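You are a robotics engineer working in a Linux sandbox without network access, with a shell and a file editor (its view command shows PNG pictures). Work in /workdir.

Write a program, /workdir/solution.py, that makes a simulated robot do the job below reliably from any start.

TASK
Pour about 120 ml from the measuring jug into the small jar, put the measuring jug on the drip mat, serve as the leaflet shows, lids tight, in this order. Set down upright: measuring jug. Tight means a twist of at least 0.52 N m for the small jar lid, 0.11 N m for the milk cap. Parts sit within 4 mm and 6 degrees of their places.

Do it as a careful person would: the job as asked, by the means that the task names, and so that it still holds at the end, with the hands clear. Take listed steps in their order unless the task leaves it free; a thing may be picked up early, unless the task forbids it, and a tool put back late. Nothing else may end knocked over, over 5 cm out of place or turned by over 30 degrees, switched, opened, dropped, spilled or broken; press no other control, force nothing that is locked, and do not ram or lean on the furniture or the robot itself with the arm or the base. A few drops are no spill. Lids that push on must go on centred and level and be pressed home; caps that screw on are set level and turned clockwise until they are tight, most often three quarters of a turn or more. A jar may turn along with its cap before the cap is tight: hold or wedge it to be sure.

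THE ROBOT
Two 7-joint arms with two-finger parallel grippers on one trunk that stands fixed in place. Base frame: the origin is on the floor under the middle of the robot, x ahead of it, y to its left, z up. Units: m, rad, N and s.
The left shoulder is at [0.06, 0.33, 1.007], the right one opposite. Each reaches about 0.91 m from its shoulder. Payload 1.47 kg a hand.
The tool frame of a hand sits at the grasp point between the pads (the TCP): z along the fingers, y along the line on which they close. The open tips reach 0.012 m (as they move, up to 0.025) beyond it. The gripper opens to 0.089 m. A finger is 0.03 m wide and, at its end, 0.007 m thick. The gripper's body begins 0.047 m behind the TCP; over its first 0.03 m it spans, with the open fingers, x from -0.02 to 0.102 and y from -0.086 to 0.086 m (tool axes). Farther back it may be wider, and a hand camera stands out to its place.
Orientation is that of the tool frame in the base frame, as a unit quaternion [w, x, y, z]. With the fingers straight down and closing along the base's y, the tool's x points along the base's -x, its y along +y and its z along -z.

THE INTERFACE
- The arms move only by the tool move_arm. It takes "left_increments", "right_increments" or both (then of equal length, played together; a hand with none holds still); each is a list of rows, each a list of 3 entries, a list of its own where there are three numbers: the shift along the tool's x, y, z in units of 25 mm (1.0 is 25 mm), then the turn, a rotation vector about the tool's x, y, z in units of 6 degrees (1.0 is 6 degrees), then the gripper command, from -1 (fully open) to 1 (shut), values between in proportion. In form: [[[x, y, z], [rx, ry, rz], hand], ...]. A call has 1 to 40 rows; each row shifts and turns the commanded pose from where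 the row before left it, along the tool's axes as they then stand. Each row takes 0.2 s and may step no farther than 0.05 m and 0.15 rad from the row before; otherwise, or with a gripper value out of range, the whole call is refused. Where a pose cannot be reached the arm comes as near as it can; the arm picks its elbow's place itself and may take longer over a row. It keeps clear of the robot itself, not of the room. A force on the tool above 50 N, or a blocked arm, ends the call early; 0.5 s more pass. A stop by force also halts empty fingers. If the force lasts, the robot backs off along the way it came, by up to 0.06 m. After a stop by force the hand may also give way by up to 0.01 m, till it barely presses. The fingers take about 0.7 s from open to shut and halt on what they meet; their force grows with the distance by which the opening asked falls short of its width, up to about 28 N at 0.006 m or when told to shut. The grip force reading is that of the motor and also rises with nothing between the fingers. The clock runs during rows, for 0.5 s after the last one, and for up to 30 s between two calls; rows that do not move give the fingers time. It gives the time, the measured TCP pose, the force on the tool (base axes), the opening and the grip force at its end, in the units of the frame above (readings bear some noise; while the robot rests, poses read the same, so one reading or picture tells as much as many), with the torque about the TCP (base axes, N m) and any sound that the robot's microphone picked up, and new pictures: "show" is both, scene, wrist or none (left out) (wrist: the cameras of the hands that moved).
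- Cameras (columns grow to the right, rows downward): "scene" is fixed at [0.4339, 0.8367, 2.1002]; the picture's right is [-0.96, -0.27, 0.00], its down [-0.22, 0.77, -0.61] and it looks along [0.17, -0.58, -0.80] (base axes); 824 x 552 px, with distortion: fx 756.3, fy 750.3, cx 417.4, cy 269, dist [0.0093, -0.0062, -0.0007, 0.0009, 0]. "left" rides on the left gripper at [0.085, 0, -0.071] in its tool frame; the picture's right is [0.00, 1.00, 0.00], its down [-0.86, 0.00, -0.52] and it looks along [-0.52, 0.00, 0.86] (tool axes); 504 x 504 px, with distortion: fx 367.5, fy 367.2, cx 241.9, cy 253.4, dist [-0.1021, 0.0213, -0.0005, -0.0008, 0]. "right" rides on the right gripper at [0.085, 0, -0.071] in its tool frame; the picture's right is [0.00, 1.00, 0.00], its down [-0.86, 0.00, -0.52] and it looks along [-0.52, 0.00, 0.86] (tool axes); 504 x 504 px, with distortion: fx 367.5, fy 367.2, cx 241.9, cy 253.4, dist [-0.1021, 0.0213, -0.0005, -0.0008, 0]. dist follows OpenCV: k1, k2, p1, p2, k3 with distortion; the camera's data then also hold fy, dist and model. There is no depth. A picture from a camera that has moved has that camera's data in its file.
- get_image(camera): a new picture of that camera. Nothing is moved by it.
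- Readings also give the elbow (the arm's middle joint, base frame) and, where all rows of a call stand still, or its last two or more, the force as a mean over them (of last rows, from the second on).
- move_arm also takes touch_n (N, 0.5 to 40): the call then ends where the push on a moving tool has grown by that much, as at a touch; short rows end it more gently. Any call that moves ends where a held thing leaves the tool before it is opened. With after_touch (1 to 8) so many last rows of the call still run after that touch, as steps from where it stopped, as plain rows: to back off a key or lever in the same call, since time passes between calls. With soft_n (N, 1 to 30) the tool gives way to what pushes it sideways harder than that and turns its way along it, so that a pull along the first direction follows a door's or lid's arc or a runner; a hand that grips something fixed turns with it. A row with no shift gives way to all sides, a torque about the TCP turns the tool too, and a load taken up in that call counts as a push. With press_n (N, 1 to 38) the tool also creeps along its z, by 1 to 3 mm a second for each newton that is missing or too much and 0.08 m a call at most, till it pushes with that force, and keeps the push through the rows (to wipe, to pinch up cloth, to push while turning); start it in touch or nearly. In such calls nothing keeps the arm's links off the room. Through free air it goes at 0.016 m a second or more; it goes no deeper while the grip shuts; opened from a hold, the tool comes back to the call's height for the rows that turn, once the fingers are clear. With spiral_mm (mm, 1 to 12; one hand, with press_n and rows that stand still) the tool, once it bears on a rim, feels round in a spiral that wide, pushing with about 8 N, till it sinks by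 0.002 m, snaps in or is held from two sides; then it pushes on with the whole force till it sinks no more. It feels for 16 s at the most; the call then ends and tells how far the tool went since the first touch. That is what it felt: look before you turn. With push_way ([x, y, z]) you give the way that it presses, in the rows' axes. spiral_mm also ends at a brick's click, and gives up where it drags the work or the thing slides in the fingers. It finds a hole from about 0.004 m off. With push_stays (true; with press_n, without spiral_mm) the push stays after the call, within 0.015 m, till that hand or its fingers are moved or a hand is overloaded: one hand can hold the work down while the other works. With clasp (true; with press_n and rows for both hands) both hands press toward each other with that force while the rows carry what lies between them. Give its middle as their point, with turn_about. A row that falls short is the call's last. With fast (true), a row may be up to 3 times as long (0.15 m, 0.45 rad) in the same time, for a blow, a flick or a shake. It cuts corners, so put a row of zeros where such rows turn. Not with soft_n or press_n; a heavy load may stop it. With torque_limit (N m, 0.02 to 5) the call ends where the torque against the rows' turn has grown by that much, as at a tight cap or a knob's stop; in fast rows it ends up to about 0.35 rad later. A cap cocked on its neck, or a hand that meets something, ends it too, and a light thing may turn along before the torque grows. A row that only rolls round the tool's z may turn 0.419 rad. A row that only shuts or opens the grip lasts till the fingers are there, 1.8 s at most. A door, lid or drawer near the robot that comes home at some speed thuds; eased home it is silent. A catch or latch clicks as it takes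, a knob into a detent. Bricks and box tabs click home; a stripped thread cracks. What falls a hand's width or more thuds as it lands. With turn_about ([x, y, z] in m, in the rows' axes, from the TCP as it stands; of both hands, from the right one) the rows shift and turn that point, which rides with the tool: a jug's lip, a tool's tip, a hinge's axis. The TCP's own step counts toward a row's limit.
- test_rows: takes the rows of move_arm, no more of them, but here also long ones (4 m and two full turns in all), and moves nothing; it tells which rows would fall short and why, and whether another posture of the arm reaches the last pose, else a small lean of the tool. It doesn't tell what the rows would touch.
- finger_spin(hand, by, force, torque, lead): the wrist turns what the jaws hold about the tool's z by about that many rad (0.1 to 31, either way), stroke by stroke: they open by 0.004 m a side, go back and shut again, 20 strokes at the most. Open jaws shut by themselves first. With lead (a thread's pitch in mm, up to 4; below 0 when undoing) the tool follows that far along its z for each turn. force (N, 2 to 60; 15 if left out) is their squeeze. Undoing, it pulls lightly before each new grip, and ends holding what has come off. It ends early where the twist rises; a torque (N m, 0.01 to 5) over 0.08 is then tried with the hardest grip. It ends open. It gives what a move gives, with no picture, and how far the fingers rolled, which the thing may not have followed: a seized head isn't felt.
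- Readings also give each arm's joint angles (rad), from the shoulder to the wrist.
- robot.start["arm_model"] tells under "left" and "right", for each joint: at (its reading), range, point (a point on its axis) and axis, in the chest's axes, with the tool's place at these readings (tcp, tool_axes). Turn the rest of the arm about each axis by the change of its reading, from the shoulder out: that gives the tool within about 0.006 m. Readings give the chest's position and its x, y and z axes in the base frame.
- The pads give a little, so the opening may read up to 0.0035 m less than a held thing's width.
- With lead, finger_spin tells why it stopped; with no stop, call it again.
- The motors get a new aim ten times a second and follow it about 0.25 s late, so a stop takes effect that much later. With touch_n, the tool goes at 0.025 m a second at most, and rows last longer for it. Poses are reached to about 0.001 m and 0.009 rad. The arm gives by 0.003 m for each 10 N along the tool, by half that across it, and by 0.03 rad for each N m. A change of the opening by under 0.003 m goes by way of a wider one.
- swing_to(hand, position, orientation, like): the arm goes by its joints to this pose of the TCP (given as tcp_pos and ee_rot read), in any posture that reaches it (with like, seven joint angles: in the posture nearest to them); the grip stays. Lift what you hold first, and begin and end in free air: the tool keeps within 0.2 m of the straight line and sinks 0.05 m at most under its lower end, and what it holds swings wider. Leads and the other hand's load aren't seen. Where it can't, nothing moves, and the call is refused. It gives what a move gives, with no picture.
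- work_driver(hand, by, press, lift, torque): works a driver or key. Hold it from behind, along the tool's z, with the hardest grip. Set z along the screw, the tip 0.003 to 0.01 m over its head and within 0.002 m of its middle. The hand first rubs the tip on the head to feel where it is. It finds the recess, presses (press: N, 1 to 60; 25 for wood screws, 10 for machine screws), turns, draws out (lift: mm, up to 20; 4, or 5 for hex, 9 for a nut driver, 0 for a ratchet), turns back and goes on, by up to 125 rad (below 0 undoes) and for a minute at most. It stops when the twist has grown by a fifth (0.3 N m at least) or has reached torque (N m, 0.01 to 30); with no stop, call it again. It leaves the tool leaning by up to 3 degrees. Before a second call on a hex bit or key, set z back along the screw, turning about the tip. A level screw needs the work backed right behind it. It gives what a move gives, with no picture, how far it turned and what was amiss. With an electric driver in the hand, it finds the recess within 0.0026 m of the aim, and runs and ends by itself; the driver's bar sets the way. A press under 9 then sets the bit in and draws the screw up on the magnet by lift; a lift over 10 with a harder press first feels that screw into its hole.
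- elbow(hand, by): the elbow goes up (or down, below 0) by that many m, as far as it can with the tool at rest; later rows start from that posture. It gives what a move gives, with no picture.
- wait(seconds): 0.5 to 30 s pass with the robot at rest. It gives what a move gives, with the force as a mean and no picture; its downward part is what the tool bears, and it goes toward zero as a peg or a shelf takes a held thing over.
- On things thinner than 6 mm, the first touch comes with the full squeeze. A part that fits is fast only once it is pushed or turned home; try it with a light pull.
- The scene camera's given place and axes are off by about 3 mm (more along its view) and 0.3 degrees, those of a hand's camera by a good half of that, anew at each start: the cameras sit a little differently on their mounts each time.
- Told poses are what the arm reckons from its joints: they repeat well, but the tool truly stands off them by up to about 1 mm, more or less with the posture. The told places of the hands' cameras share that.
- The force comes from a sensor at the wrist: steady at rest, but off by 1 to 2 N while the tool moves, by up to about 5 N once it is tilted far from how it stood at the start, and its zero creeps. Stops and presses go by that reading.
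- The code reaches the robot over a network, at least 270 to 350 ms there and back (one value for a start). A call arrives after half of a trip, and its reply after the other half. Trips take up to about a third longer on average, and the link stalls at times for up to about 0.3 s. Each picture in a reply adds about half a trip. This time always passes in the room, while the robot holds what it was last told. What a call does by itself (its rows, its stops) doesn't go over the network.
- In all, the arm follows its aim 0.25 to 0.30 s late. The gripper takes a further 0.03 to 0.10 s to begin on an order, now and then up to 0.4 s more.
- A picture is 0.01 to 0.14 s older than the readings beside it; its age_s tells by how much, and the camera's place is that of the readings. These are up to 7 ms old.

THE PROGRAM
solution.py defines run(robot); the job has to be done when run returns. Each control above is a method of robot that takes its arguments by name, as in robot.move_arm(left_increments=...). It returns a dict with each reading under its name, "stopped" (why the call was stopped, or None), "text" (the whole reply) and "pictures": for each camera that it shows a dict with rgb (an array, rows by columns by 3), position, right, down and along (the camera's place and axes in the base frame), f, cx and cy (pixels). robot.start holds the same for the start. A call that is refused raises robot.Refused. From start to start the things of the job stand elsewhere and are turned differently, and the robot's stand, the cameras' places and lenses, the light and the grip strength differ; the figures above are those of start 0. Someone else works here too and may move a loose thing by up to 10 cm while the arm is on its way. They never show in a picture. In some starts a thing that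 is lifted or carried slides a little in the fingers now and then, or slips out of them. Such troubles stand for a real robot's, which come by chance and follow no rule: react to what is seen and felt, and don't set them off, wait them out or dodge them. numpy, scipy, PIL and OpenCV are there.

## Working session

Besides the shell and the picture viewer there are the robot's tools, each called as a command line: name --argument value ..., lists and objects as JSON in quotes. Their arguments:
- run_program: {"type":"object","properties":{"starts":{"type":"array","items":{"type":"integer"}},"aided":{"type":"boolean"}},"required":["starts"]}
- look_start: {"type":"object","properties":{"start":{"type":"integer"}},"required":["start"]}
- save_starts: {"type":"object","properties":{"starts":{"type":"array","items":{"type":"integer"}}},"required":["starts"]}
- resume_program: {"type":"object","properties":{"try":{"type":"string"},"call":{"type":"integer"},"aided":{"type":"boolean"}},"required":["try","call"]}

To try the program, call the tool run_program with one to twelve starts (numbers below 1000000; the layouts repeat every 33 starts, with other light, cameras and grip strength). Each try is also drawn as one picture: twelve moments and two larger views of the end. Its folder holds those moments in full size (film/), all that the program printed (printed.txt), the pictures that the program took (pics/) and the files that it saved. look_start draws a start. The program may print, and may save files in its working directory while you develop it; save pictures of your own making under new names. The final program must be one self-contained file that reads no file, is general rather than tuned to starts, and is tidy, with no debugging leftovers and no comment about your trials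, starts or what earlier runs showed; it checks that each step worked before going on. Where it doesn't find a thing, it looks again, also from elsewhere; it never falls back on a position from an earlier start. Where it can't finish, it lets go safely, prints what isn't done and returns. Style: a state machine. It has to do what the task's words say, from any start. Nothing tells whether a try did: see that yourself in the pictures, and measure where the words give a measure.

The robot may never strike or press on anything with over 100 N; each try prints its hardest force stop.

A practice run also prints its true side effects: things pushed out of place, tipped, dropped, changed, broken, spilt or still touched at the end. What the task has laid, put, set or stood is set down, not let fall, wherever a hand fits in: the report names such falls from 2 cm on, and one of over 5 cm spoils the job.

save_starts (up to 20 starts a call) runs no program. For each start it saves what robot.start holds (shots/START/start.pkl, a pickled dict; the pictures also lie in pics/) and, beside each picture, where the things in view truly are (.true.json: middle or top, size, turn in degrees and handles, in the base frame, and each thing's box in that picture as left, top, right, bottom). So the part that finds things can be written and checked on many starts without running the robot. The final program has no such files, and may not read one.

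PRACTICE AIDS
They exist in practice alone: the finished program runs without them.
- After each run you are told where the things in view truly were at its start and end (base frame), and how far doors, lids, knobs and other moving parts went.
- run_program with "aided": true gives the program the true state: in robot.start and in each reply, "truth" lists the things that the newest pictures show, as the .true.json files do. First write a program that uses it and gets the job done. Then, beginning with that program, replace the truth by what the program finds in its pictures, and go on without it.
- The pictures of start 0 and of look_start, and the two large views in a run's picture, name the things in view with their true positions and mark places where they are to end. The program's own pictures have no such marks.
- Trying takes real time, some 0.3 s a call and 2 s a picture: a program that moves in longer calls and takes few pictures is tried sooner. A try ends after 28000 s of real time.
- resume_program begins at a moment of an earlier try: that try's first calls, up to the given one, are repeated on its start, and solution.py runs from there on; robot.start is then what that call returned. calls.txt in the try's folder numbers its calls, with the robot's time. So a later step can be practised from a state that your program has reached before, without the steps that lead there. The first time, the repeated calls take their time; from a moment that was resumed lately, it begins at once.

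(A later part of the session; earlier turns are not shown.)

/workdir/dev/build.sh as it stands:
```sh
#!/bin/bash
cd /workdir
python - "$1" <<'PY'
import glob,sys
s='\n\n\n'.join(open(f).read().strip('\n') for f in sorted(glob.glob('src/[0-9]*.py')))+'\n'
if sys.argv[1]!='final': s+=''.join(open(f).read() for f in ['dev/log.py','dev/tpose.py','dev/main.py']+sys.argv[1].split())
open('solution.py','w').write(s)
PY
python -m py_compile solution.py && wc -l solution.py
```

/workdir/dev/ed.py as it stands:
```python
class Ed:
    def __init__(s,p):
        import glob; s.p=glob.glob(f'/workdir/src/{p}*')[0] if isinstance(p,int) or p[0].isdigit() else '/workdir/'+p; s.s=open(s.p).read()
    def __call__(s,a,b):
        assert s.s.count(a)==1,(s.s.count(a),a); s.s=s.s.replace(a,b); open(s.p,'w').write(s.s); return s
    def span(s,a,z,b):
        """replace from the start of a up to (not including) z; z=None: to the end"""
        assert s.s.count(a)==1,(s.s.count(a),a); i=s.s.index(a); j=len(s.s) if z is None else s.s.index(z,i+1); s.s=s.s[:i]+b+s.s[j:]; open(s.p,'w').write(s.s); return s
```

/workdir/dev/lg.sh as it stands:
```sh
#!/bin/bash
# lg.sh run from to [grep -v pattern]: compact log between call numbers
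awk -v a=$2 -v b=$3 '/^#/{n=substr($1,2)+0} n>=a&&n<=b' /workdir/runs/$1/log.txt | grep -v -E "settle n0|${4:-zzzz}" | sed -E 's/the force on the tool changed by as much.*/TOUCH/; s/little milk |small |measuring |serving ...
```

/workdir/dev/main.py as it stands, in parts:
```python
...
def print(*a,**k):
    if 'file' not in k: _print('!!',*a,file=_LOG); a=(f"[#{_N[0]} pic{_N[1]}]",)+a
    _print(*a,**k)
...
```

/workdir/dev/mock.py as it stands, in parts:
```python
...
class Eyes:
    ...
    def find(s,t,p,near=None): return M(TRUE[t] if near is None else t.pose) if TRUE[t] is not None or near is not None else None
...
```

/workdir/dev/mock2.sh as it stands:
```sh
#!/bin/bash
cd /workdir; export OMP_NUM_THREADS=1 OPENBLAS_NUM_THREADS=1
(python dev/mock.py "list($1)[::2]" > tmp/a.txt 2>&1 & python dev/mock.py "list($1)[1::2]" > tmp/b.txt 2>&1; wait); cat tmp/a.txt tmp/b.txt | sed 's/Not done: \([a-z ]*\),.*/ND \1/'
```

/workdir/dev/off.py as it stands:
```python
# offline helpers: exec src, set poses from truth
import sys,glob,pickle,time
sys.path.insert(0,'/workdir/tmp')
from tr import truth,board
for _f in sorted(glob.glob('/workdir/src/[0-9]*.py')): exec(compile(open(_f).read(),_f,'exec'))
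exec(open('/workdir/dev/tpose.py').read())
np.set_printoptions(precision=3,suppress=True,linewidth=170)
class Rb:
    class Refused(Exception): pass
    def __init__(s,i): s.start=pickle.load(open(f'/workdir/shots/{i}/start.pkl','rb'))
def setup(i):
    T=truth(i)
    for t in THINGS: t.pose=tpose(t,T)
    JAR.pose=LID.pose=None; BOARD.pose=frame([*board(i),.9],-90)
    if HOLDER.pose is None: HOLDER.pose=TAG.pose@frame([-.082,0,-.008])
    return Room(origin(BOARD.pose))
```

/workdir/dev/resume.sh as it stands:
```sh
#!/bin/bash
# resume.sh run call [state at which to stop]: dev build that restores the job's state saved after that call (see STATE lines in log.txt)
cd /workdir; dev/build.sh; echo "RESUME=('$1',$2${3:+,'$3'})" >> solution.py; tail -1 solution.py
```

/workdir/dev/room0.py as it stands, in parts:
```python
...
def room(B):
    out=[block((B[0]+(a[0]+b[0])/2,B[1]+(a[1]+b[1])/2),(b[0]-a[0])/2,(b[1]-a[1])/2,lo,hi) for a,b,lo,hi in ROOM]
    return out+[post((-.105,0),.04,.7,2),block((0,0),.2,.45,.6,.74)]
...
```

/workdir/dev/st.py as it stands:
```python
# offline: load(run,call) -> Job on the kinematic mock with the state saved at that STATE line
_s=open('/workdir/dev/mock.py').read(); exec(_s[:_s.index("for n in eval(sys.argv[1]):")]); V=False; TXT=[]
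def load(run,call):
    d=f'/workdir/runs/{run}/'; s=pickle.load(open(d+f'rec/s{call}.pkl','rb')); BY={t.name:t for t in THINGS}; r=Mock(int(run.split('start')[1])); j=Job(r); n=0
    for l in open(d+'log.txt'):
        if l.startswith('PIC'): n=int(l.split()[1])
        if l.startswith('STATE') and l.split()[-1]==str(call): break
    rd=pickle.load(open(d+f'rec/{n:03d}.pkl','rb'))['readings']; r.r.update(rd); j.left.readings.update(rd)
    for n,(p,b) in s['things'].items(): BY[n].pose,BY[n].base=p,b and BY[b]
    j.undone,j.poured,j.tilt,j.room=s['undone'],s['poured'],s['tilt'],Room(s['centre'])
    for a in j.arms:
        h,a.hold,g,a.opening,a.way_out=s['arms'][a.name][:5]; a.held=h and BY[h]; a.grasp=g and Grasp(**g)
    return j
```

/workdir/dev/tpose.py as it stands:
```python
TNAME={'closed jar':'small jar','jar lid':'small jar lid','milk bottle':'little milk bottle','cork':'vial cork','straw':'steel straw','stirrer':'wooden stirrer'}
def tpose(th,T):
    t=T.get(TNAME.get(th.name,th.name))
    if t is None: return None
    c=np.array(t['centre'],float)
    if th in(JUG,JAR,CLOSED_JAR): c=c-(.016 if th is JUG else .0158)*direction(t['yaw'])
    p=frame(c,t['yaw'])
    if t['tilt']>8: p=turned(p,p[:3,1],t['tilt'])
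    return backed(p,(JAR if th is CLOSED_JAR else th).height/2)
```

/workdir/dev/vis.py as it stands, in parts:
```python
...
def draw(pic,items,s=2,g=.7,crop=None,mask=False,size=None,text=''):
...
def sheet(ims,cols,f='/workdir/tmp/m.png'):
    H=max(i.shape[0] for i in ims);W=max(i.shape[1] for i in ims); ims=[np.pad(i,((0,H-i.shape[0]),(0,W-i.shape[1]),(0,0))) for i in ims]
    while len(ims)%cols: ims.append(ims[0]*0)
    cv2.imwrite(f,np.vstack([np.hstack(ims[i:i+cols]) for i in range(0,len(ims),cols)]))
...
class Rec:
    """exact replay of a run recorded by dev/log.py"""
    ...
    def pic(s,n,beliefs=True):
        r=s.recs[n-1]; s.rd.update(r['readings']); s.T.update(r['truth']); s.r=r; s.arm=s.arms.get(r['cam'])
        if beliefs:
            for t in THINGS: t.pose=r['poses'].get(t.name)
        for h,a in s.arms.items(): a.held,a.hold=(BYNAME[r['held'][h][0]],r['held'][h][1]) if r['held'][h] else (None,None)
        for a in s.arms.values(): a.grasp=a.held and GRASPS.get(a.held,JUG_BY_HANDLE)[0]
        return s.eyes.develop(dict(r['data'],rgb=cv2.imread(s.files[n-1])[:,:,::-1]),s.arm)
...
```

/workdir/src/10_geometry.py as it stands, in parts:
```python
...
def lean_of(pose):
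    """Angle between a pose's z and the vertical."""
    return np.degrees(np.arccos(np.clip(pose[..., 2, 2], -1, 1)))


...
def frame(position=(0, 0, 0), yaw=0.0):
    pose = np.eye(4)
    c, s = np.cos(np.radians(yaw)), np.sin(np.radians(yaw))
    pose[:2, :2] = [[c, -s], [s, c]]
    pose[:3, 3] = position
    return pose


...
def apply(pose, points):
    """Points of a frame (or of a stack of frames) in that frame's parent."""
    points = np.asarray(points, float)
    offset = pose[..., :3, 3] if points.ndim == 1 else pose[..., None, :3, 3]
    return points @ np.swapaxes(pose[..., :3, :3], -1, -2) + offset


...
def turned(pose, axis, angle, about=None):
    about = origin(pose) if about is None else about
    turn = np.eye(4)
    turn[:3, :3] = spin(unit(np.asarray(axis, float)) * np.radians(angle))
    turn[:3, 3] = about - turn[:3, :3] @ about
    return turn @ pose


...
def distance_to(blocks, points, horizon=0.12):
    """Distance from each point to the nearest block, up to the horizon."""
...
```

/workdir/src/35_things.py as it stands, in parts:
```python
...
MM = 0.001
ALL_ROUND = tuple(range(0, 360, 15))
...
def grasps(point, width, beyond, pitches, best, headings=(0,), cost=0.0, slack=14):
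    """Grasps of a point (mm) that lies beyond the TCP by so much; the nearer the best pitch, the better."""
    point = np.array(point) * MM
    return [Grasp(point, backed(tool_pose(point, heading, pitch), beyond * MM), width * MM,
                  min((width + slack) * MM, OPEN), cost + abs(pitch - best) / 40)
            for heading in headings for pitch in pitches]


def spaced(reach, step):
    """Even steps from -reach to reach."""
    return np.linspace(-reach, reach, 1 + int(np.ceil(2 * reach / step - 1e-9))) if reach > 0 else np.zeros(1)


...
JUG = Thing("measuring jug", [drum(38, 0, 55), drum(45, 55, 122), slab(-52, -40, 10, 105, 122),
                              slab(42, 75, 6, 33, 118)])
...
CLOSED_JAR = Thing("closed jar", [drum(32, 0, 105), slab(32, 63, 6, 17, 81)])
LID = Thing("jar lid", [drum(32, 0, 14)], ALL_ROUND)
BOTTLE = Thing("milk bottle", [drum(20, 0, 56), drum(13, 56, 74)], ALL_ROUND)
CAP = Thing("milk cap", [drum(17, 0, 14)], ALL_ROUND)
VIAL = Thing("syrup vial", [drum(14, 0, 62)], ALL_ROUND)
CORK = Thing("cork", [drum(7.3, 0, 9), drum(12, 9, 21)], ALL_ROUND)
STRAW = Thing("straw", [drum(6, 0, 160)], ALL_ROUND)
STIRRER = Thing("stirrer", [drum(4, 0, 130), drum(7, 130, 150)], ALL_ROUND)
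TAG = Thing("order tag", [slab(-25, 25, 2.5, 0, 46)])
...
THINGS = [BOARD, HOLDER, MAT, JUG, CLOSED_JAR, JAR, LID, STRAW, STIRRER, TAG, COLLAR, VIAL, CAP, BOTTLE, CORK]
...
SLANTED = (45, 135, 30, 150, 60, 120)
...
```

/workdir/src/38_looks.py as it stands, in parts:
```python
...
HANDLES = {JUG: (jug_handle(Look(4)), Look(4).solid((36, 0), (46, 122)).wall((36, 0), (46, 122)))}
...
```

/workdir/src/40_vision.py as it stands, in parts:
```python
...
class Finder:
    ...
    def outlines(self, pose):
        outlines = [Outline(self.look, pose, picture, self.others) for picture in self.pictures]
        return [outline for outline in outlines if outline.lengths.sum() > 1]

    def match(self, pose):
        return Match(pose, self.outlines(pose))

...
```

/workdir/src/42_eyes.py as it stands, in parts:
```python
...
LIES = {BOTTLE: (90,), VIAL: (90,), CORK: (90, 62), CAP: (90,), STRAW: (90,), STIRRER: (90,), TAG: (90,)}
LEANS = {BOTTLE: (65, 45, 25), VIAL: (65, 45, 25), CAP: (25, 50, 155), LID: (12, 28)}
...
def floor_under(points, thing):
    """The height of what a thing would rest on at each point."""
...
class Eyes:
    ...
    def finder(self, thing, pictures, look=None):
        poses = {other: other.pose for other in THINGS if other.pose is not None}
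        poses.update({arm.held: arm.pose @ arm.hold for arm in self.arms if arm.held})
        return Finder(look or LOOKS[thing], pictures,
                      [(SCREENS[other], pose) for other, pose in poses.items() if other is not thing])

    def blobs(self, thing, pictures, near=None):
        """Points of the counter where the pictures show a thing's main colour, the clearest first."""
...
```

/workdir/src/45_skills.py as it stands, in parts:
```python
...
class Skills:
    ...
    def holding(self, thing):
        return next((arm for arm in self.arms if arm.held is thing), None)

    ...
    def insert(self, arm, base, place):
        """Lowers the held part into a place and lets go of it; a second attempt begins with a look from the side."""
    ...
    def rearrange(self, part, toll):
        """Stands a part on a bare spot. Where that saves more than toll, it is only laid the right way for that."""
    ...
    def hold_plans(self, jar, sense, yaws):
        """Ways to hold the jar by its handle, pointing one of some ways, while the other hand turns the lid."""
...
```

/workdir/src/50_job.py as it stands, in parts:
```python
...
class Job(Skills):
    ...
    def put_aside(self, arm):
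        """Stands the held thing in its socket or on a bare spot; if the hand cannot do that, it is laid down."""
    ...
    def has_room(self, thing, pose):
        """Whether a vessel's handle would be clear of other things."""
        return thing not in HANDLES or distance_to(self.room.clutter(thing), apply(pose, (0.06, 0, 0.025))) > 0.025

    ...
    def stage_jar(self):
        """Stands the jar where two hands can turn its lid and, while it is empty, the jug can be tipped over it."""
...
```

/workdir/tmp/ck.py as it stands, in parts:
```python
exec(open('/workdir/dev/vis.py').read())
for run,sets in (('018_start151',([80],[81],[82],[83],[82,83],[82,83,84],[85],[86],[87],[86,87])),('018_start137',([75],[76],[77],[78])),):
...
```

```bash
cd /workdir && python - <<'E'
import sys; sys.path.insert(0,'/workdir/dev')
from ed import Ed
e=Ed(35)
e("""              (TAG, 28, 50, (30, 32, 34, 36), SLANTED[:4], (90, 270))]}""","""              (TAG, 28, 50, (30, 32, 34, 36), SLANTED[:4], (90, 270)),
              (CLOSED_JAR, 55, 63.4, (2, 7, 12, 17), SLANTED, OVER_THE_HANDLE)]}""")
e("""# Grasps of a part that lies or leans, from deep to shallow, and of one that stands on its head.
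""","""# A jar that lies has rolled so far round its axis that the handle meets the counter.
ROLLS = {CLOSED_JAR: (-26, 206)}
OVER_THE_HANDLE = (64, -64, 116, -116)
# Grasps of a part that lies or leans, from deep to shallow, and of one that stands on its head.
""")
e.span("ACROSS = {","FLIPPED =","""ACROSS = {part: [grasp for rank, beyond in enumerate(depths) for best in (0, 180)
                 for grasp in grasps((0, 0, z), width, beyond, best + spaced(30, 15), best, headings, cost=1.5 * rank)]
          for part, z, width, depths, headings in [
              (BOTTLE, 28, 40, (8, 14), (0,)), (VIAL, 26, 28, (15, 20), (0,)), (CORK, 14, 24, (18, 23), (0,)),
              (CLOSED_JAR, 52, 63.4, (7, 12), OVER_THE_HANDLE)]}
""")
e=Ed(42)
e("""LIES = {BOTTLE: (90,), VIAL: (90,), CORK: (90, 62), CAP: (90,), STRAW: (90,), STIRRER: (90,), TAG: (90,)}""",
"""LIES = {**dict.fromkeys((CLOSED_JAR, BOTTLE, VIAL, CAP, STRAW, STIRRER, TAG), (90,)), CORK: (90, 62)}""")
e("""    lies, leans = LIES.get(thing, ()), LEANS.get(thing, ())
""","""    lies, leans = LIES.get(thing, ()), LEANS.get(thing, ())
    coloured = thing.height - (LID if thing is CLOSED_JAR else thing).height / 2
""")
e("""@ frame(-Z * thing.height / 2)
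                  for yaw in np.arange(0, 360, min(0.5 / thing.extent, 20))]""","""@ frame(-coloured * Z, roll)
                  for yaw in np.arange(0, 360, min(0.5 / thing.extent, 20)) for roll in ROLLS.get(thing, (0,))]""")
e("""    def blobs(self, thing, pictures, near=None):""","""    def blobs(self, thing, pictures, near, fallen=False):""")
e("""floor_under(points, thing) + height * MM
""","""floor_under(points, thing) + (thing.radius if fallen else height * MM)
""")
e("""        if near is not None:
            around =""","""        if thing is CLOSED_JAR:
            blobs[1:1] = self.blobs(thing, pictures, near, fallen=True)[:1]
        if near is not None:
            around =""")
e("""        if best and thing in HANDLES:
""","""        if best and thing in HANDLES and lean_of(best.pose) < 45:
""")
e("""        if thing in HANDLES:
            match.pose = frame(""","""        if thing in HANDLES and lean_of(pose) < 45:
            match.pose = frame(""")
e=Ed(45)
e("""    return [frame(spot, yaw) @ pose for spot in spots for yaw in ALL_ROUND[::2]]""",
"""    return [frame(spot, yaw) @ pose @ frame(yaw=roll)
            for spot in spots for yaw in ALL_ROUND[::2] for roll in ROLLS.get(part, (0,))]""")
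e("""    @staticmethod
    def grasps_of(part):""","""    def standing(self, thing, spots):
        \"\"\"Poses in which a thing stands at one of some spots, with its handle clear of other things.\"\"\"
        if thing not in HANDLES:
            return [frame(spot) for spot in spots]
        poses, clutter = [frame(spot, yaw) for spot in spots for yaw in ALL_ROUND], self.room.clutter(thing)
        return [pose for pose in poses if distance_to(clutter, apply(pose, (0.06, 0, 0.025))) > 0.025]

    @staticmethod
    def grasps_of(part):""")
e("""                targets = [frame(spot) for spot in spots]
""","""                targets = self.standing(part, spots)
""")
e("""                if not part.upright:
                    self.locate""","""                if part in HANDLES or not part.upright:
                    self.locate""")
e("""        plans = self.hold_plans(jar.pose, sense, yaws)
""","""        plans = jar.upright and self.hold_plans(jar.pose, sense, yaws)
""")
e=Ed(50)
e("""        targets = [frame(spot, yaw) for spot in spots for yaw in (ALL_ROUND if thing in HANDLES else (0,))
                   if self.has_room(thing, frame(spot, yaw))]
""","""        targets = self.standing(thing, spots)
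""")
e.span("    def has_room(self, thing, pose):","    # Getting ready to pour","")
e("""            targets = [frame(spot, yaw) for yaw in ALL_ROUND if self.has_room(jar, frame(spot, yaw))]
""","""            targets = self.standing(jar, [spot])
""")
e("""        poses = [frame(spot, yaw) for spot in spots for yaw in ALL_ROUND if self.has_room(JUG, frame(spot, yaw))]
""","""        poses = self.standing(JUG, spots)
""")
e("""            self.put_aside(self.holding(jar))
        within""","""            self.put_aside(self.holding(jar))
        if not jar.upright:
            self.rearrange(jar, 10)
            return self.stage_jar
        within""")
E
grep -n "has_room" src/*.py dev/*.py
cat > tmp/t2.py <<'E'
exec(open('/workdir/dev/vis.py').read())
R=Rec('022_start206'); P={}
for n in range(1,min(len(R.recs),40)+1): P[n]=R.pic(n)
print({k:v for k,v in R.T.items() if 'jar' in k})
R.pic(15); near=CLOSED_JAR.middle; print(near)
def show(m,t0): print(m and (round(m.quality,2),round(m.lines,2),apply(m.pose,.051*Z).round(3),apply(m.pose,.098*Z).round(3),apply(m.pose,(.055,0,.05)).round(3),round(lean_of(m.pose))),round(time.process_time()-t0,1))
for ns,nr in ([13],near),([13,14,15],near),(range(16,22),None):
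    t0=time.process_time(); m=R.eyes.find(CLOSED_JAR,[P[n] for n in ns],nr); show(m,t0)
if m:
    ims=[]
    for n in range(13,25):
        ol=R.eyes.finder(CLOSED_JAR,[P[n]]).outlines(m.pose)
        if ol and ol[0].lengths.sum()>100: ims.append(draw(P[n],ol,crop=True,size=360,text=str(n)))
    sheet(ims,4)
E
python tmp/t2.py
```

```text
src/42_eyes.py:187:        best = max((match for match in matches if match.quality > LIKELY and self.has_room(thing, match.pose)),
src/42_eyes.py:195:    def has_room(self, thing, pose):
{'small jar': {'name': 'small jar', 'centre': [0.566, -0.13, 0.925], 'size': [0.095, 0.064, 0.102], 'yaw': -151.0, 'tilt': 90, 'foot_top_z': [0.874, 0.975], 'handles': [[0.536, -0.149, 0.905]]}, 'small jar lid': {'name': 'small jar lid', 'centre': [0.601, -0.164, 0.932], 'size': [0.064, 0.064, 0.014], 'yaw': -151.0, 'tilt': 90, 'foot_top_z': [0.889, 0.976]}}
[0.476 0.037 0.953]
(np.float64(0.4), np.float64(0.56), array([ 0.579, -0.127,  0.932]), array([ 0.556, -0.086,  0.932]), array([ 0.537, -0.152,  0.908]), 90) 2.7
None 5.1
(np.float64(0.59), np.float64(0.54), array([ 0.577, -0.123,  0.932]), array([ 0.6  , -0.164,  0.932]), array([ 0.534, -0.146,  0.908]), 90) 9.1
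```

View /workdir/tmp/m.png

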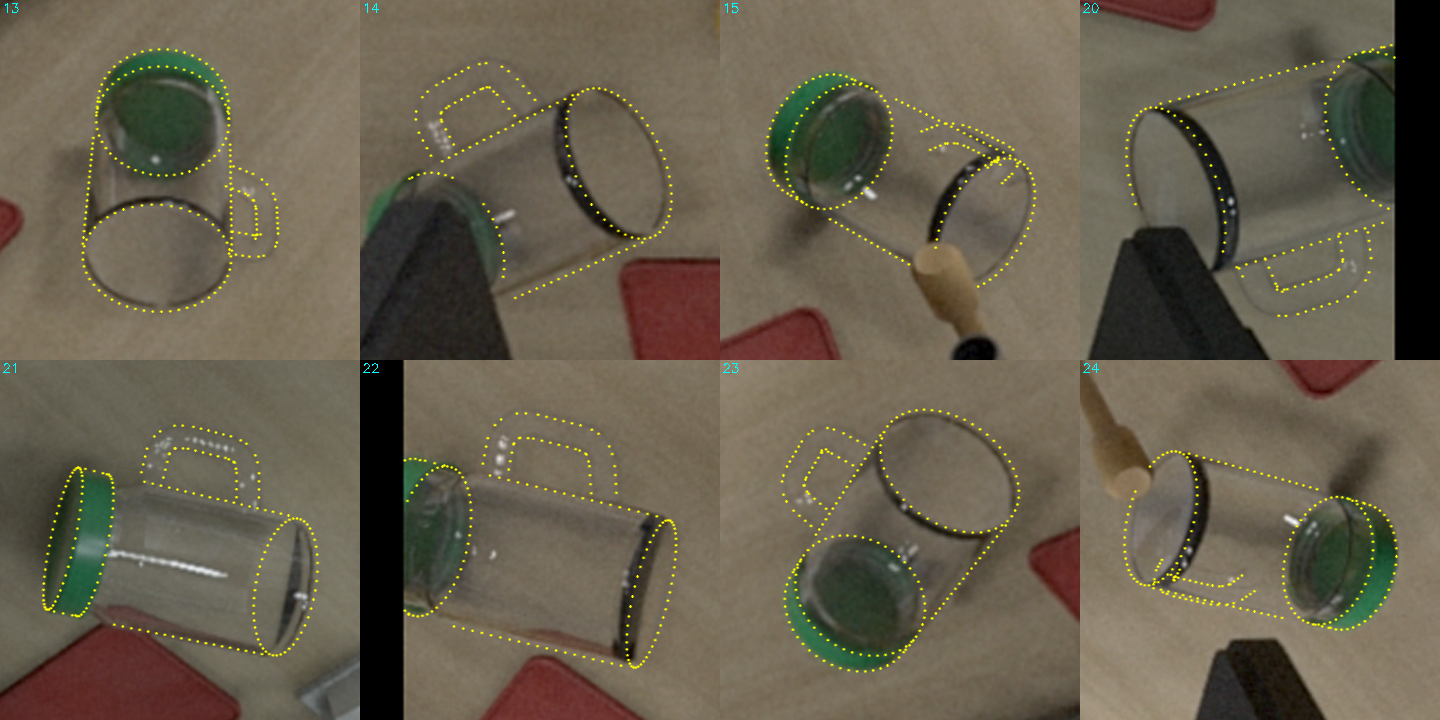

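```bash
cd /workdir && sed -i 's/ROLLS = {CLOSED_JAR: (-26, 206)}/ROLLS = {CLOSED_JAR: (-28, 208)}/; s/OVER_THE_HANDLE = (64, -64, 116, -116)/OVER_THE_HANDLE = (62, -62, 118, -118)/' src/35_things.py && cat > tmp/t3.py <<'E'
exec(open('/workdir/dev/st.py').read())
rng=np.random.default_rng(0)
for k in range(8):
    J=load('022_start206',32); TXT.clear(); TRUE={t:t.pose for t in THINGS}
    yaw,roll=(29,208) if k==0 else (k*47,[-28,208][k%2])
    CLOSED_JAR.pose=frame((.577,-.123,.9),yaw)@turned(frame(.032*Z),X,90)@frame(-.051*Z,roll)
    t0=time.process_time(); n=0
    try:
        while J.stage_jar()==J.stage_jar and n<4: n+=1
    except Setback as e: print('!',e)
    print(yaw,roll,n,TXT,round(time.process_time()-t0))
E
python tmp/t3.py; cat dev/main.py | head -70
```

```text
29 208 1 ['jar:r60/7', 'jar:l90/1'] 9
47 208 2 ['jar:r90/1', 'jar:r120/3', 'jar:r90/1'] 13
94 -28 2 ['jar:r90/2', 'jar:r60/3', 'jar:l90/2'] 14
141 208 2 ['jar:r90/1', 'jar:l45/3', 'jar:r90/2'] 16
188 -28 2 ['jar:r90/1', 'jar:l45/3', 'jar:l90/2'] 17
235 208 1 ['jar:r120/3', 'jar:r90/2'] 11
282 -28 1 ['jar:r120/3', 'jar:r90/2'] 11
329 208 1 ['jar:r60/3', 'jar:l90/1'] 10

def _err(t,pose):
    n=TNAME.get(t.name,t.name)
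    if n not in _NEW or pose is None: return '?'
    p=tpose(t,_TR); d=(apply(pose,Z*t.height/2)-apply(p,Z*t.height/2))*1000
    return '(%.1f,%.1f,%.1f)'%tuple(d)+(f' yaw{wrap(yaw_of(pose)-yaw_of(p)):.1f}' if len(t.turns)==1 else '')+f" lean{lean_of(pose):.1f}/{_TR[n]['tilt']}"
_track=Eyes.track
def _w(s,t,pics,pose):
    m=_track(s,t,pics,pose); log(f'   TRACK {t.name} l{m.lines:.2f} c{m.colours:.2f} n{m.length:.0f} moved{((origin(m.pose)-origin(pose))*1000).round(1)} err{_err(t,m.pose)}'); return m
Eyes.track=_w
_inh=Eyes.in_hand
def _w(s,a,pic):
    h=_inh(s,a,pic); m=s.finder(a.held,pic).match(a.pose@h); log(f'   INHAND {a.held.name} l{m.lines:.2f} n{m.length:.0f} moved{((origin(h)-origin(a.hold))*1000).round(1)} {np.degrees(turn_between(a.hold,h)).round(1)} err{_err(a.held,a.pose@h)} was{_err(a.held,a.pose@a.hold)}'); return h
Eyes.in_hand=_w
_find=Eyes.find
def _w(s,t,pics,near=None):
    t0=time.process_time(); m=_find(s,t,pics,near); log(f'   FIND {t.name} {len(pics)}p',m and f'q{m.quality:.2f} h{m.handle_seen:d} {origin(m.pose).round(3)} err{_err(t,m.pose)}',f'cpu{time.process_time()-t0:.1f}'); return m
Eyes.find=_w
_surf=Eyes.surfaces
def _w(pic):
    c=_surf(pic); log(f'   LEVEL {FILLINGS[np.argmax(c)]} {c.max():.2f} tilt{_J[0].tilt:.1f} before{_J[0].poured}'); return c
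Eyes.surfaces=staticmethod(_w)
_J=[]; _print=print
def print(*a,**k):
    if 'file' not in k: _print('!!',*a,file=_LOG); a=(f"[#{_N[0]} pic{_N[1]}]",)+a
    _print(*a,**k)
_BY={t.name:t for t in THINGS}
_STATES='survey stage_jar open_jar lay_lid_aside take_jug stage_jug pour put_jug_on_mat seat_jar fit_lid tighten_lid face_handle seat_bottle fit_cap seat_vial fit_cork seat_straw seat_stirrer seat_tag inspect'.split()
def _save(j,name):
    e=j.eyes; nm=lambda t:t and t.name
    pickle.dump(dict(state=name,things={t.name:(t.pose,nm(t.base)) for t in THINGS},undone=j.undone,wound={t.name:v for t,v in j.wound.items()},poured=j.poured,tilt=j.tilt,centre=j.room and j.room.centre,
        arms={a.name:(nm(a.held),a.hold,a.grasp and a.grasp.__dict__,a.opening,a.way_out,e.mounts[a],e.mount_errors[a],e.counter_tones[a]) for a in j.arms}),open(f'rec/s{_N[0]}.pkl','wb'))
    log('STATE',name,'after call',_N[0])
def _wrap(name):
    f=getattr(Job,name)
    def _w(j): _save(j,name); return f(j)
    _w.__name__=name; setattr(Job,name,_w)
for _n in _STATES: _wrap(_n)
RESUME=None
def restore(robot,run,call):
    d=f'/workdir/runs/{run}/rec/'; s=pickle.load(open(d+f's{call}.pkl','rb')); s0=pickle.load(open(d+'start.pkl','rb'))
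    now=robot.wait(seconds=.5); robot.start.update(s0); j=Job(robot); j.left.readings.update(now); _N[0]=call+1
    for n,(p,b) in s['things'].items(): _BY[n].pose,_BY[n].base=p,b and _BY[b]
    j.undone,j.poured,j.tilt=s['undone'],s['poured'],s['tilt']; j.wound.update({_BY[n]:v for n,v in s['wound'].items()}); e=j.eyes
    if s['centre'] is not None: j.room=e.room=Room(s['centre'])
    for a in j.arms:
        h,a.hold,g,a.opening,a.way_out,e.mounts[a],e.mount_errors[a],e.counter_tones[a]=s['arms'][a.name]; a.held=h and _BY[h]; a.grasp=g and next((x for x in GRASPS.get(a.held,()) if np.allclose(x.tool,g['tool'])),Grasp(**g))
    if s['state']!='survey': j.survey=getattr(j,s['state'])
    return j
def run(robot):
    try:
        _J.append(restore(robot,*RESUME[:2]) if RESUME else Job(robot)); savestart(robot)
        if RESUME and RESUME[2:]: setattr(_J[0],RESUME[2],None)
        _J[0].run()
    except TimeoutError: print('DEV TIME LIMIT; undone',_J[0].undone)
    except Exception: print(traceback.format_exc()[-900:])
    import resource; log('END cpu',round(time.process_time()),'real',round(time.time()-_T0),'MB',resource.getrusage(0).ru_maxrss//1000)
```

```bash
cd /workdir && dev/resume.sh 022_start206 32 open_jar
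```

```text
2823 solution.py
RESUME=('022_start206',32,'open_jar')
```

resume_program --try "022_start206" --call 32 --aided true

```text
start 206: the program ran to its end; ended at 297 s after 95 calls; force stops 0; side effects: none; picture: runs/025_start206/film.png
truly, at the start (base frame, m): measuring jug middle [0.894, 0.26, 0.961], turned 124.0 degrees; small jar middle [0.53, -0.273, 0.951], turned -51.0 degrees; drip mat middle [0.69, -0.045, 0.903], turned -90.0 degrees; little milk bottle middle [0.571, 0.231, 0.945], turned -106.0 degrees; syrup vial middle [0.586, 0.444, 0.939], turned -114.0 degrees; steel straw middle [0.576, 0.074, 0.988], turned -90.0 degrees; wooden stirrer middle [0.576, 0.034, 0.983], turned -90.0 degrees; order tag middle [0.577, 0.156, 0.931], turned -90.0 degrees; small jar lid middle [0.52, -0.26, 0.998], turned -51.0 degrees; milk cap middle [0.487, 0.36, 0.907], turned -85.0 degrees; vial cork middle [0.675, 0.452, 0.91], turned -174.0 degrees; garnish holder middle [0.578, 0.238, 0.915], turned -90.0 degrees
truly, at the end (base frame, m): measuring jug middle [0.894, 0.26, 0.961], turned 124.0 degrees; small jar middle [0.47, 0.074, 0.951], turned -116.0 degrees; drip mat middle [0.69, -0.045, 0.903], turned -90.0 degrees; little milk bottle middle [0.571, 0.231, 0.945], turned -106.0 degrees; syrup vial middle [0.586, 0.444, 0.939], turned -114.0 degrees; steel straw middle [0.576, 0.074, 0.988], turned -90.0 degrees; wooden stirrer middle [0.576, 0.034, 0.983], turned -90.0 degrees; order tag middle [0.577, 0.156, 0.931], turned -90.0 degrees; small jar lid middle [0.477, 0.088, 0.998], turned -116.0 degrees; milk cap middle [0.487, 0.36, 0.907], turned -85.0 degrees; vial cork middle [0.675, 0.452, 0.91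], turned -174.0 degrees
truly, parts that move: blender speed dial turns from 0 (shut) to 120 (open) degrees: 0 at the start, 0 to 0 on the way, 0 at the end; pulse key slides from 0 (shut) to 2 (open) mm: -0 at the start, -0 to -0 on the way, -0 at the end; frothing disc turns from 0 (shut) to 360 (open) degrees: 0 at the start, 0 to 0 on the way, 0 at the end; waffle heat dial turns from 0 (shut) to 210 (open) degrees: 0 at the start, 0 to 0 on the way, 0 at the end; waffle iron lid turns from 0 (shut) to 86 (open) degrees: -0 at the start, -0 to -0 on the way, -0 at the end; top counter unit drawer slides from 0 (shut) to 475 (open) mm: 0 at the start, 0 to 0 on the way, 0 at the end; second counter unit drawer slides from 0 (shut) to 475 (open) mm: 0 at the start, 0 to 0 on the way, 0 at the end
[#42 pic1] stage_jar: the right arm was stopped on its way: stopped (right hand): the held thing left the tool; the commanded pose is now the measured one
[#127 pic16] Not done: pouring, jug on the mat, small jar, jar lid, milk bottle, milk cap, syrup vial, cork, straw, stirrer, order tag
```

```bash
cd /workdir; dev/lg.sh 025_start206 38 200 | cut -c1-260 | grep -v "travel/.*y[-0-9.]* *$" | head -60
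```

```text
#38 92.0 r seize/close_on/move n1 [.5207,-.2591,1.0518] [.0,.0,-.1] [.01,-.01,.01] .078 .0 y129.4 
#39 94.9 r seize/close_on/reach_in n10 touch_n=7 [.5213,-.2605,1.0065] [.2,.4,.0] [-.04,.02,.01] .078 .1 y129.4 
#40 97.0 r close_on/squeeze/grip n1 [.5213,-.2606,1.0069] [.0,.1,.0] [-.01,.01,.0] .0639 27.5 y129.4 
#41 98.9 r lift/withdraw/move n5 [.5213,-.2606,1.0524] [.0,.1,-2.1] [.0,.0,.0] .0639 28.1 y129.4 
#42 101.8 r travel/<genexpr>/swing n0 [.4757,.0365,1.1005] [-.1,.1,.1] [-.01,-.02,.01] .0 21.7 y75.0 the held thing left the tool; the commanded pose is now the 
!! stage_jar: the right arm was stopped on its way: stopped (right hand): the held thing left the tool; the commanded pose is now the measured one
#43 103.2 r recover/free_hands/grip n1 [.4756,.0366,1.1005] [-.1,.1,.0] [-.01,-.02,.01] .0201 .0 y75.0 
#46 112.5 l travel/<genexpr>/swing n0 [.3932,.1804,1.1499] [-.2,.9,1.0] [.05,.08,.04] .0887 .2 y-60.2 | P2l | FIND closed jar 1p q0.40 h1 [.616 -.189 .932] err(2.0,-2.1,7.0) yaw-26.7 lean90.0/90 cpu3.0
#51 126.6 r close_up/look_at/grip n1 [.5502,-.2118,1.0662] [-.2,-.4,-.4] [.08,-.04,.0] .0887 .0 y-120.1 | P3r | FIND closed jar 2p q0.66 h1 [.562 -.097 .932] err(.9,-1.1,6.8) yaw-27.6 lean90.0/90 cpu3.8
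STATE stage_jar after call 52
#54 138.5 r seize/close_on/grip n1 [.5881,-.142,.9987] [.0,.0,-.1] [.0,-.01,.0] .0775 .0 y-60.1 | P4r | TRACK closed jar l0.53 c0.61 n1450 moved[-1.5 -.4 -.7] err(-.3,-1.3,6.4) yaw-26.8 lean89.6/90
#56 140.3 r seize/close_on/move n1 [.5866,-.1427,.9837] [.0,.0,.0] [.01,.0,.01] .0775 .1 y-59.6 
#57 143.2 r seize/close_on/reach_in n10 touch_n=7 [.5867,-.1428,.9387] [.0,-.1,.1] [.03,.0,.0] .0775 .0 y-59.5 
#58 145.0 r close_on/squeeze/grip n1 [.5868,-.1429,.9387] [.0,-.1,.1] [.02,-.01,.01] .0636 27.5 y-59.6 
#59 146.9 r lift/withdraw/move n5 [.5872,-.1426,.9836] [.1,-.2,-2.1] [.03,-.01,.0] .0636 28.3 y-59.5 
#60 148.8 r travel/<genexpr>/swing n0 [.4745,-.1423,.991] [-.2,-.2,-2.2] [.03,-.03,.01] .0636 27.7 y-60.0 | P5r | INHAND closed jar l0.63 n1538 moved[.4 -.5 -.2] [.5 .1 -.2] err(.1,-.8,7.7) yaw-27.6 lean89.5/90 was(-.3,-.5,7.1) yaw-27.4 lean89.9/90
#63 152.6 r rearrange/set_down/move n4 [.4747,-.1413,.9558] [.2,-.2,-1.7] [.03,.01,.0] .0636 27.3 y-60.0 
#64 155.3 r rearrange/set_down/lower n9 touch_n=4 [.4745,-.1407,.9391] [.0,.2,-1.1] [-.05,-.05,.01] .0636 27.9 y-60.0 
#65 156.8 r set_down/release/grip n1 [.4746,-.1408,.9393] [.1,.1,.2] [.0,.01,.0] .0768 .1 y-60.0 
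#66 158.9 r release/withdraw/move n6 [.4737,-.1417,.9984] [.1,.0,-.1] [.01,.01,.0] .0768 .0 y-60.0 | P6r | TRACK closed jar l0.58 c0.62 n1463 moved[-.8 -.3 -.8] err(-.8,-1.4,6.7) yaw-27.1 lean89.5/90
#71 169.1 r close_up/look_at/grip n1 [.3956,-.1412,1.0656] [.0,-.2,.2] [.04,.0,.01] .0887 .1 y-179.9 | P7r | FIND closed jar 1p q0.51 h1 [.451 -.094 .932] err(.8,-.4,6.9) yaw151.2 lean90.0/90 cpu3.2
#73 175.5 r travel/<genexpr>/swing n0 [.4417,-.2674,1.0151] [.1,-2.8,-1.6] [.35,-.04,.09] .0887 .1 y74.4 | P8r | FIND closed jar 2p q0.56 h1 [.45 -.095 .932] err(.5,-.6,6.9) yaw-28.4 lean89.8/90 cpu8.3
STATE stage_jar after call 75
#78 197.3 r seize/close_on/grip n1 [.4987,-.181,.9763] [.0,-.9,-1.7] [.25,.11,-.05] .0768 .1 y118.9 | P9r | TRACK closed jar l0.53 c0.69 n1283 moved[-1.1 -.6 -1.8] err(-.0,-.9,5.4) yaw-27.6 lean89.5/90
#80 199.0 r seize/close_on/move n1 [.4926,-.1714,.9633] [.0,-1.1,-1.6] [.26,.1,-.06] .0768 .0 y119.8 
#81 201.9 r seize/close_on/reach_in n9 touch_n=7 [.481,-.15,.9389] [.0,-.9,-1.6] [.24,.11,-.05] .0768 .0 y119.8 TOUCH
#82 203.2 r seize/close_on/reach_in n2 touch_n=12 [.4808,-.1486,.9379] [2.3,-5.6,8.2] [-.01,.0,-.03] .0768 .2 y120.0 
#83 205.0 r close_on/squeeze/grip n1 [.48,-.1477,.9375] [2.1,-4.4,9.5] [-.09,.28,.09] .0636 28.1 y119.8 
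#84 206.9 r lift/withdraw/move n5 [.4771,-.1453,.9771] [.0,-.9,-4.0] [.25,.11,-.06] .0636 28.1 y119.9 
#87 214.3 r travel/glide/move n9 [.4687,.0901,1.0088] [.2,-1.5,-.5] [.28,.15,.12] .0632 26.8 y152.3 | P10r | INHAND closed jar l0.56 n810 moved[1. . .7] [.3 -. .1] err(-.5,.3,2.8) yaw-3.7 lean0.5/1 was(-.1,.1,4.0) yaw-3.8 lean0.2/1
#90 218.0 r rearrange/set_down/move n4 [.4695,.0911,.9743] [.2,-1.3,-.6] [.24,.14,.11] .0632 26.9 y152.6 
#91 220.3 r rearrange/set_down/lower n9 touch_n=4 [.4697,.0913,.9659] [.4,-1.4,1.5] [.24,.1,.08] .0632 27.2 y152.1 TOUCH
#92 221.9 r rearrange/set_down/lower n5 touch_n=4 [.4692,.0911,.9656] [.3,-1.4,1.8] [.24,.09,.09] .0632 26.9 y151.6 TOUCH
#93 223.2 r set_down/release/grip n1 [.4693,.0912,.9657] [.3,-1.2,1.3] [.21,.13,.1] .0772 .2 y152.2 
#94 225.5 r release/withdraw/move n7 [.4319,.1116,1.0085] [.5,-1.4,1.6] [.25,.16,.1] .0772 .0 y152.1 | P11r | TRACK closed jar l0.51 c0.60 n1241 moved[-.2 -.1 -.1] err(.3,-.0,-.1) yaw-.6 lean0.0/0
#100 238.5 l travel/<genexpr>/swing n0 [.4359,.156,1.0861] [-.1,.2,.1] [-.03,.0,.02] .0887 .1 y120.1 | P12l | FIND closed jar 1p q0.63 h0 [.475 .088 .9] err(-.3,.6,-.2) yaw145.2 lean0.1/0 cpu1.5
#103 245.0 l travel/<genexpr>/swing n0 [.348,.0545,1.0359] [-.7,1.1,1.9] [-.09,.29,-.07] .0887 .1 y14.5 | P13l | FIND closed jar 2p q0.69 h1 [.476 .087 .899] err(.5,-.7,-1.0) yaw-3.5 lean0.3/0 cpu3.1
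STATE stage_jar after call 105
#110 266.8 r seize/close_on/grip n1 [.4744,.0885,1.0672] [.1,-.2,.0] [.03,.02,.0] .0772 .1 y75.5 | P14r | TRACK closed jar l0.74 c0.83 n904 moved[-.9 .6 -.] err(-.1,-.1,-1.0) yaw-4.0 lean0.0/0
#112 268.5 r seize/close_on/move n1 [.4748,.0876,1.0522] [-.1,.1,.1] [-.02,-.02,.0] .0772 .0 y74.9 
#113 271.4 r seize/close_on/reach_in n10 touch_n=7 [.475,.0878,1.0064] [.0,-.1,.0] [.02,.01,.0] .0772 .0 y74.9 
#114 273.4 r close_on/squeeze/grip n1 [.4749,.0877,1.0065] [-.1,-.1,.1] [.01,.0,.0] .0636 27.7 y74.9 
#115 275.3 r lift/withdraw/move n5 [.4752,.0871,1.0508] [.1,-.2,-2.1] [.05,.01,.0] .0636 27.5 y74.9 
#117 278.6 r travel/glide/move n3 [.4756,.0883,1.0548] [.2,-.2,-1.9] [.05,.02,.01] .0636 27.7 y45.0 | P15r | INHAND closed jar l0.68 n1090 moved[-.7 -.3 -.4] [-.3 -.5 -.] err(-.8,.4,-.0) yaw-3.9 lean0.4/0 was(-.5,.4,-.4) yaw-3.9 lean0.2/0
#120 282.3 r stage_jar/set_down/move n4 [.4753,.0872,1.0197] [.1,-.3,-1.9] [.06,.01,.0] .0636 27.1 y45.0 
#121 285.1 r stage_jar/set_down/lower n9 touch_n=4 [.4756,.0875,1.0066] [.1,-.2,-1.9] [.04,.03,.0] .0636 28.2 y45.0 TOUCH
#122 286.4 r set_down/release/grip n1 [.4757,.0876,1.007] [.0,-.1,-.1] [.01,.0,.0] .0775 .0 y45.0 
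#123 288.7 r release/withdraw/move n7 [.4748,.087,1.0668] [.1,-.5,-.2] [.07,.02,.0] .0775 .1 y45.0 | P16r | TRACK closed jar l0.67 c0.66 n899 moved[1.2 .7 -.] err(-.4,.0,-.0) yaw-4.4 lean0.0/0
!! Not done: pouring, jug on the mat, jar, jar lid, bottle, cap, vial, cork, straw, stirrer, order tag
END cpu 45 real 379 MB 474
```

View /workdir/runs/025_start206/film.png

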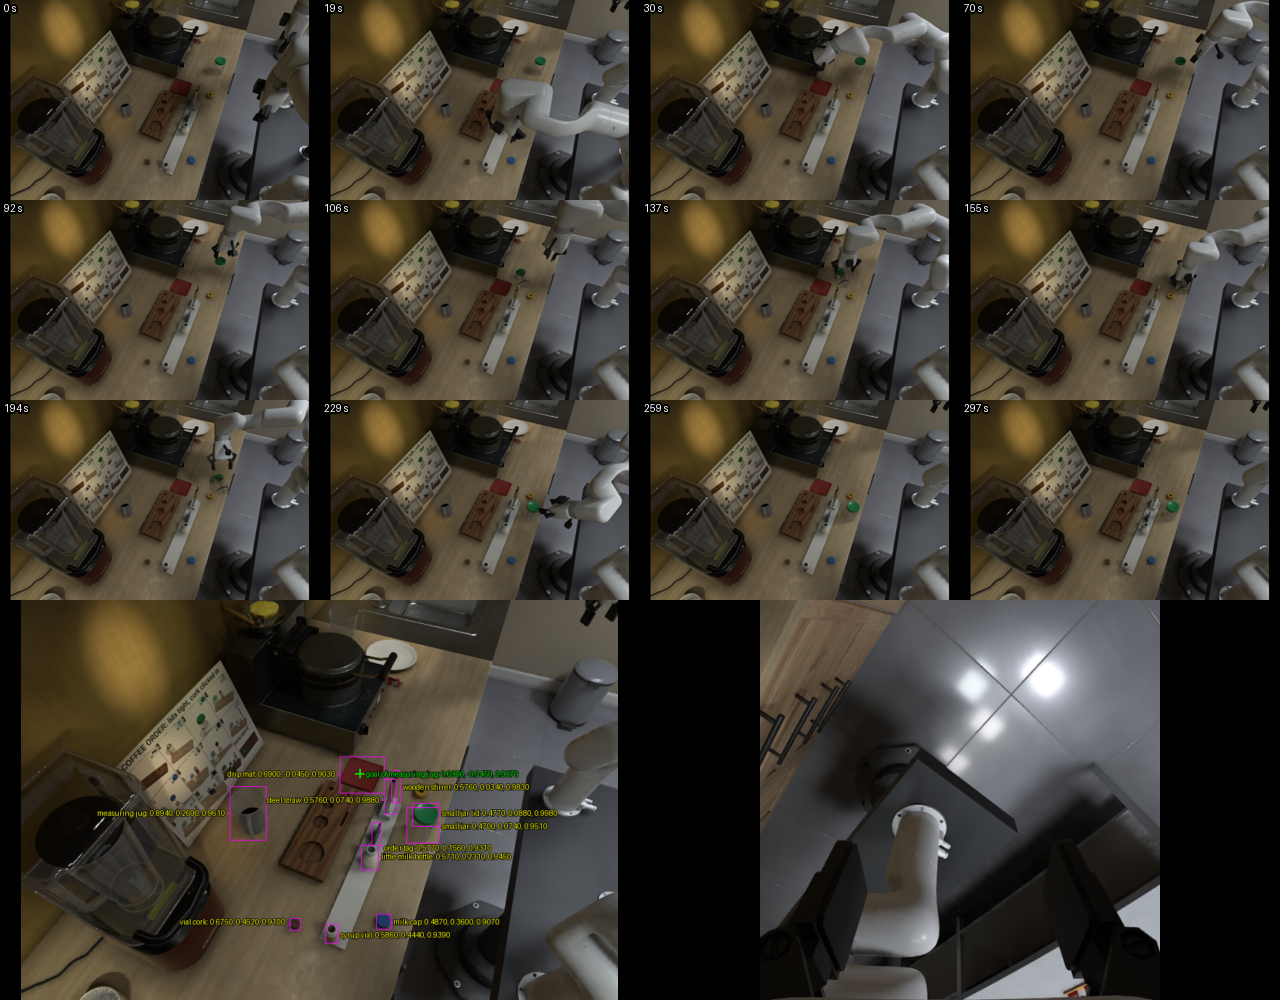

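```bash
cd /workdir && sed -i 's/(CLOSED_JAR, 55, 63.4, (2, 7, 12, 17), SLANTED/(CLOSED_JAR, 55, 63.4, (12, 17), SLANTED/; s/(CLOSED_JAR, 52, 63.4, (7, 12), OVER/(CLOSED_JAR, 52, 63.4, (9, 12), OVER/' src/35_things.py && dev/build.sh && time dev/mock2.sh "range(33)" | grep -c "^[0-9]" ; cat tmp/a.txt tmp/b.txt | grep -B1 '!\|Error' | cut -c1-200
```

```text
2823 solution.py
33
real	9m36.569s
user	17m56.260s
sys	0m24.606s
```

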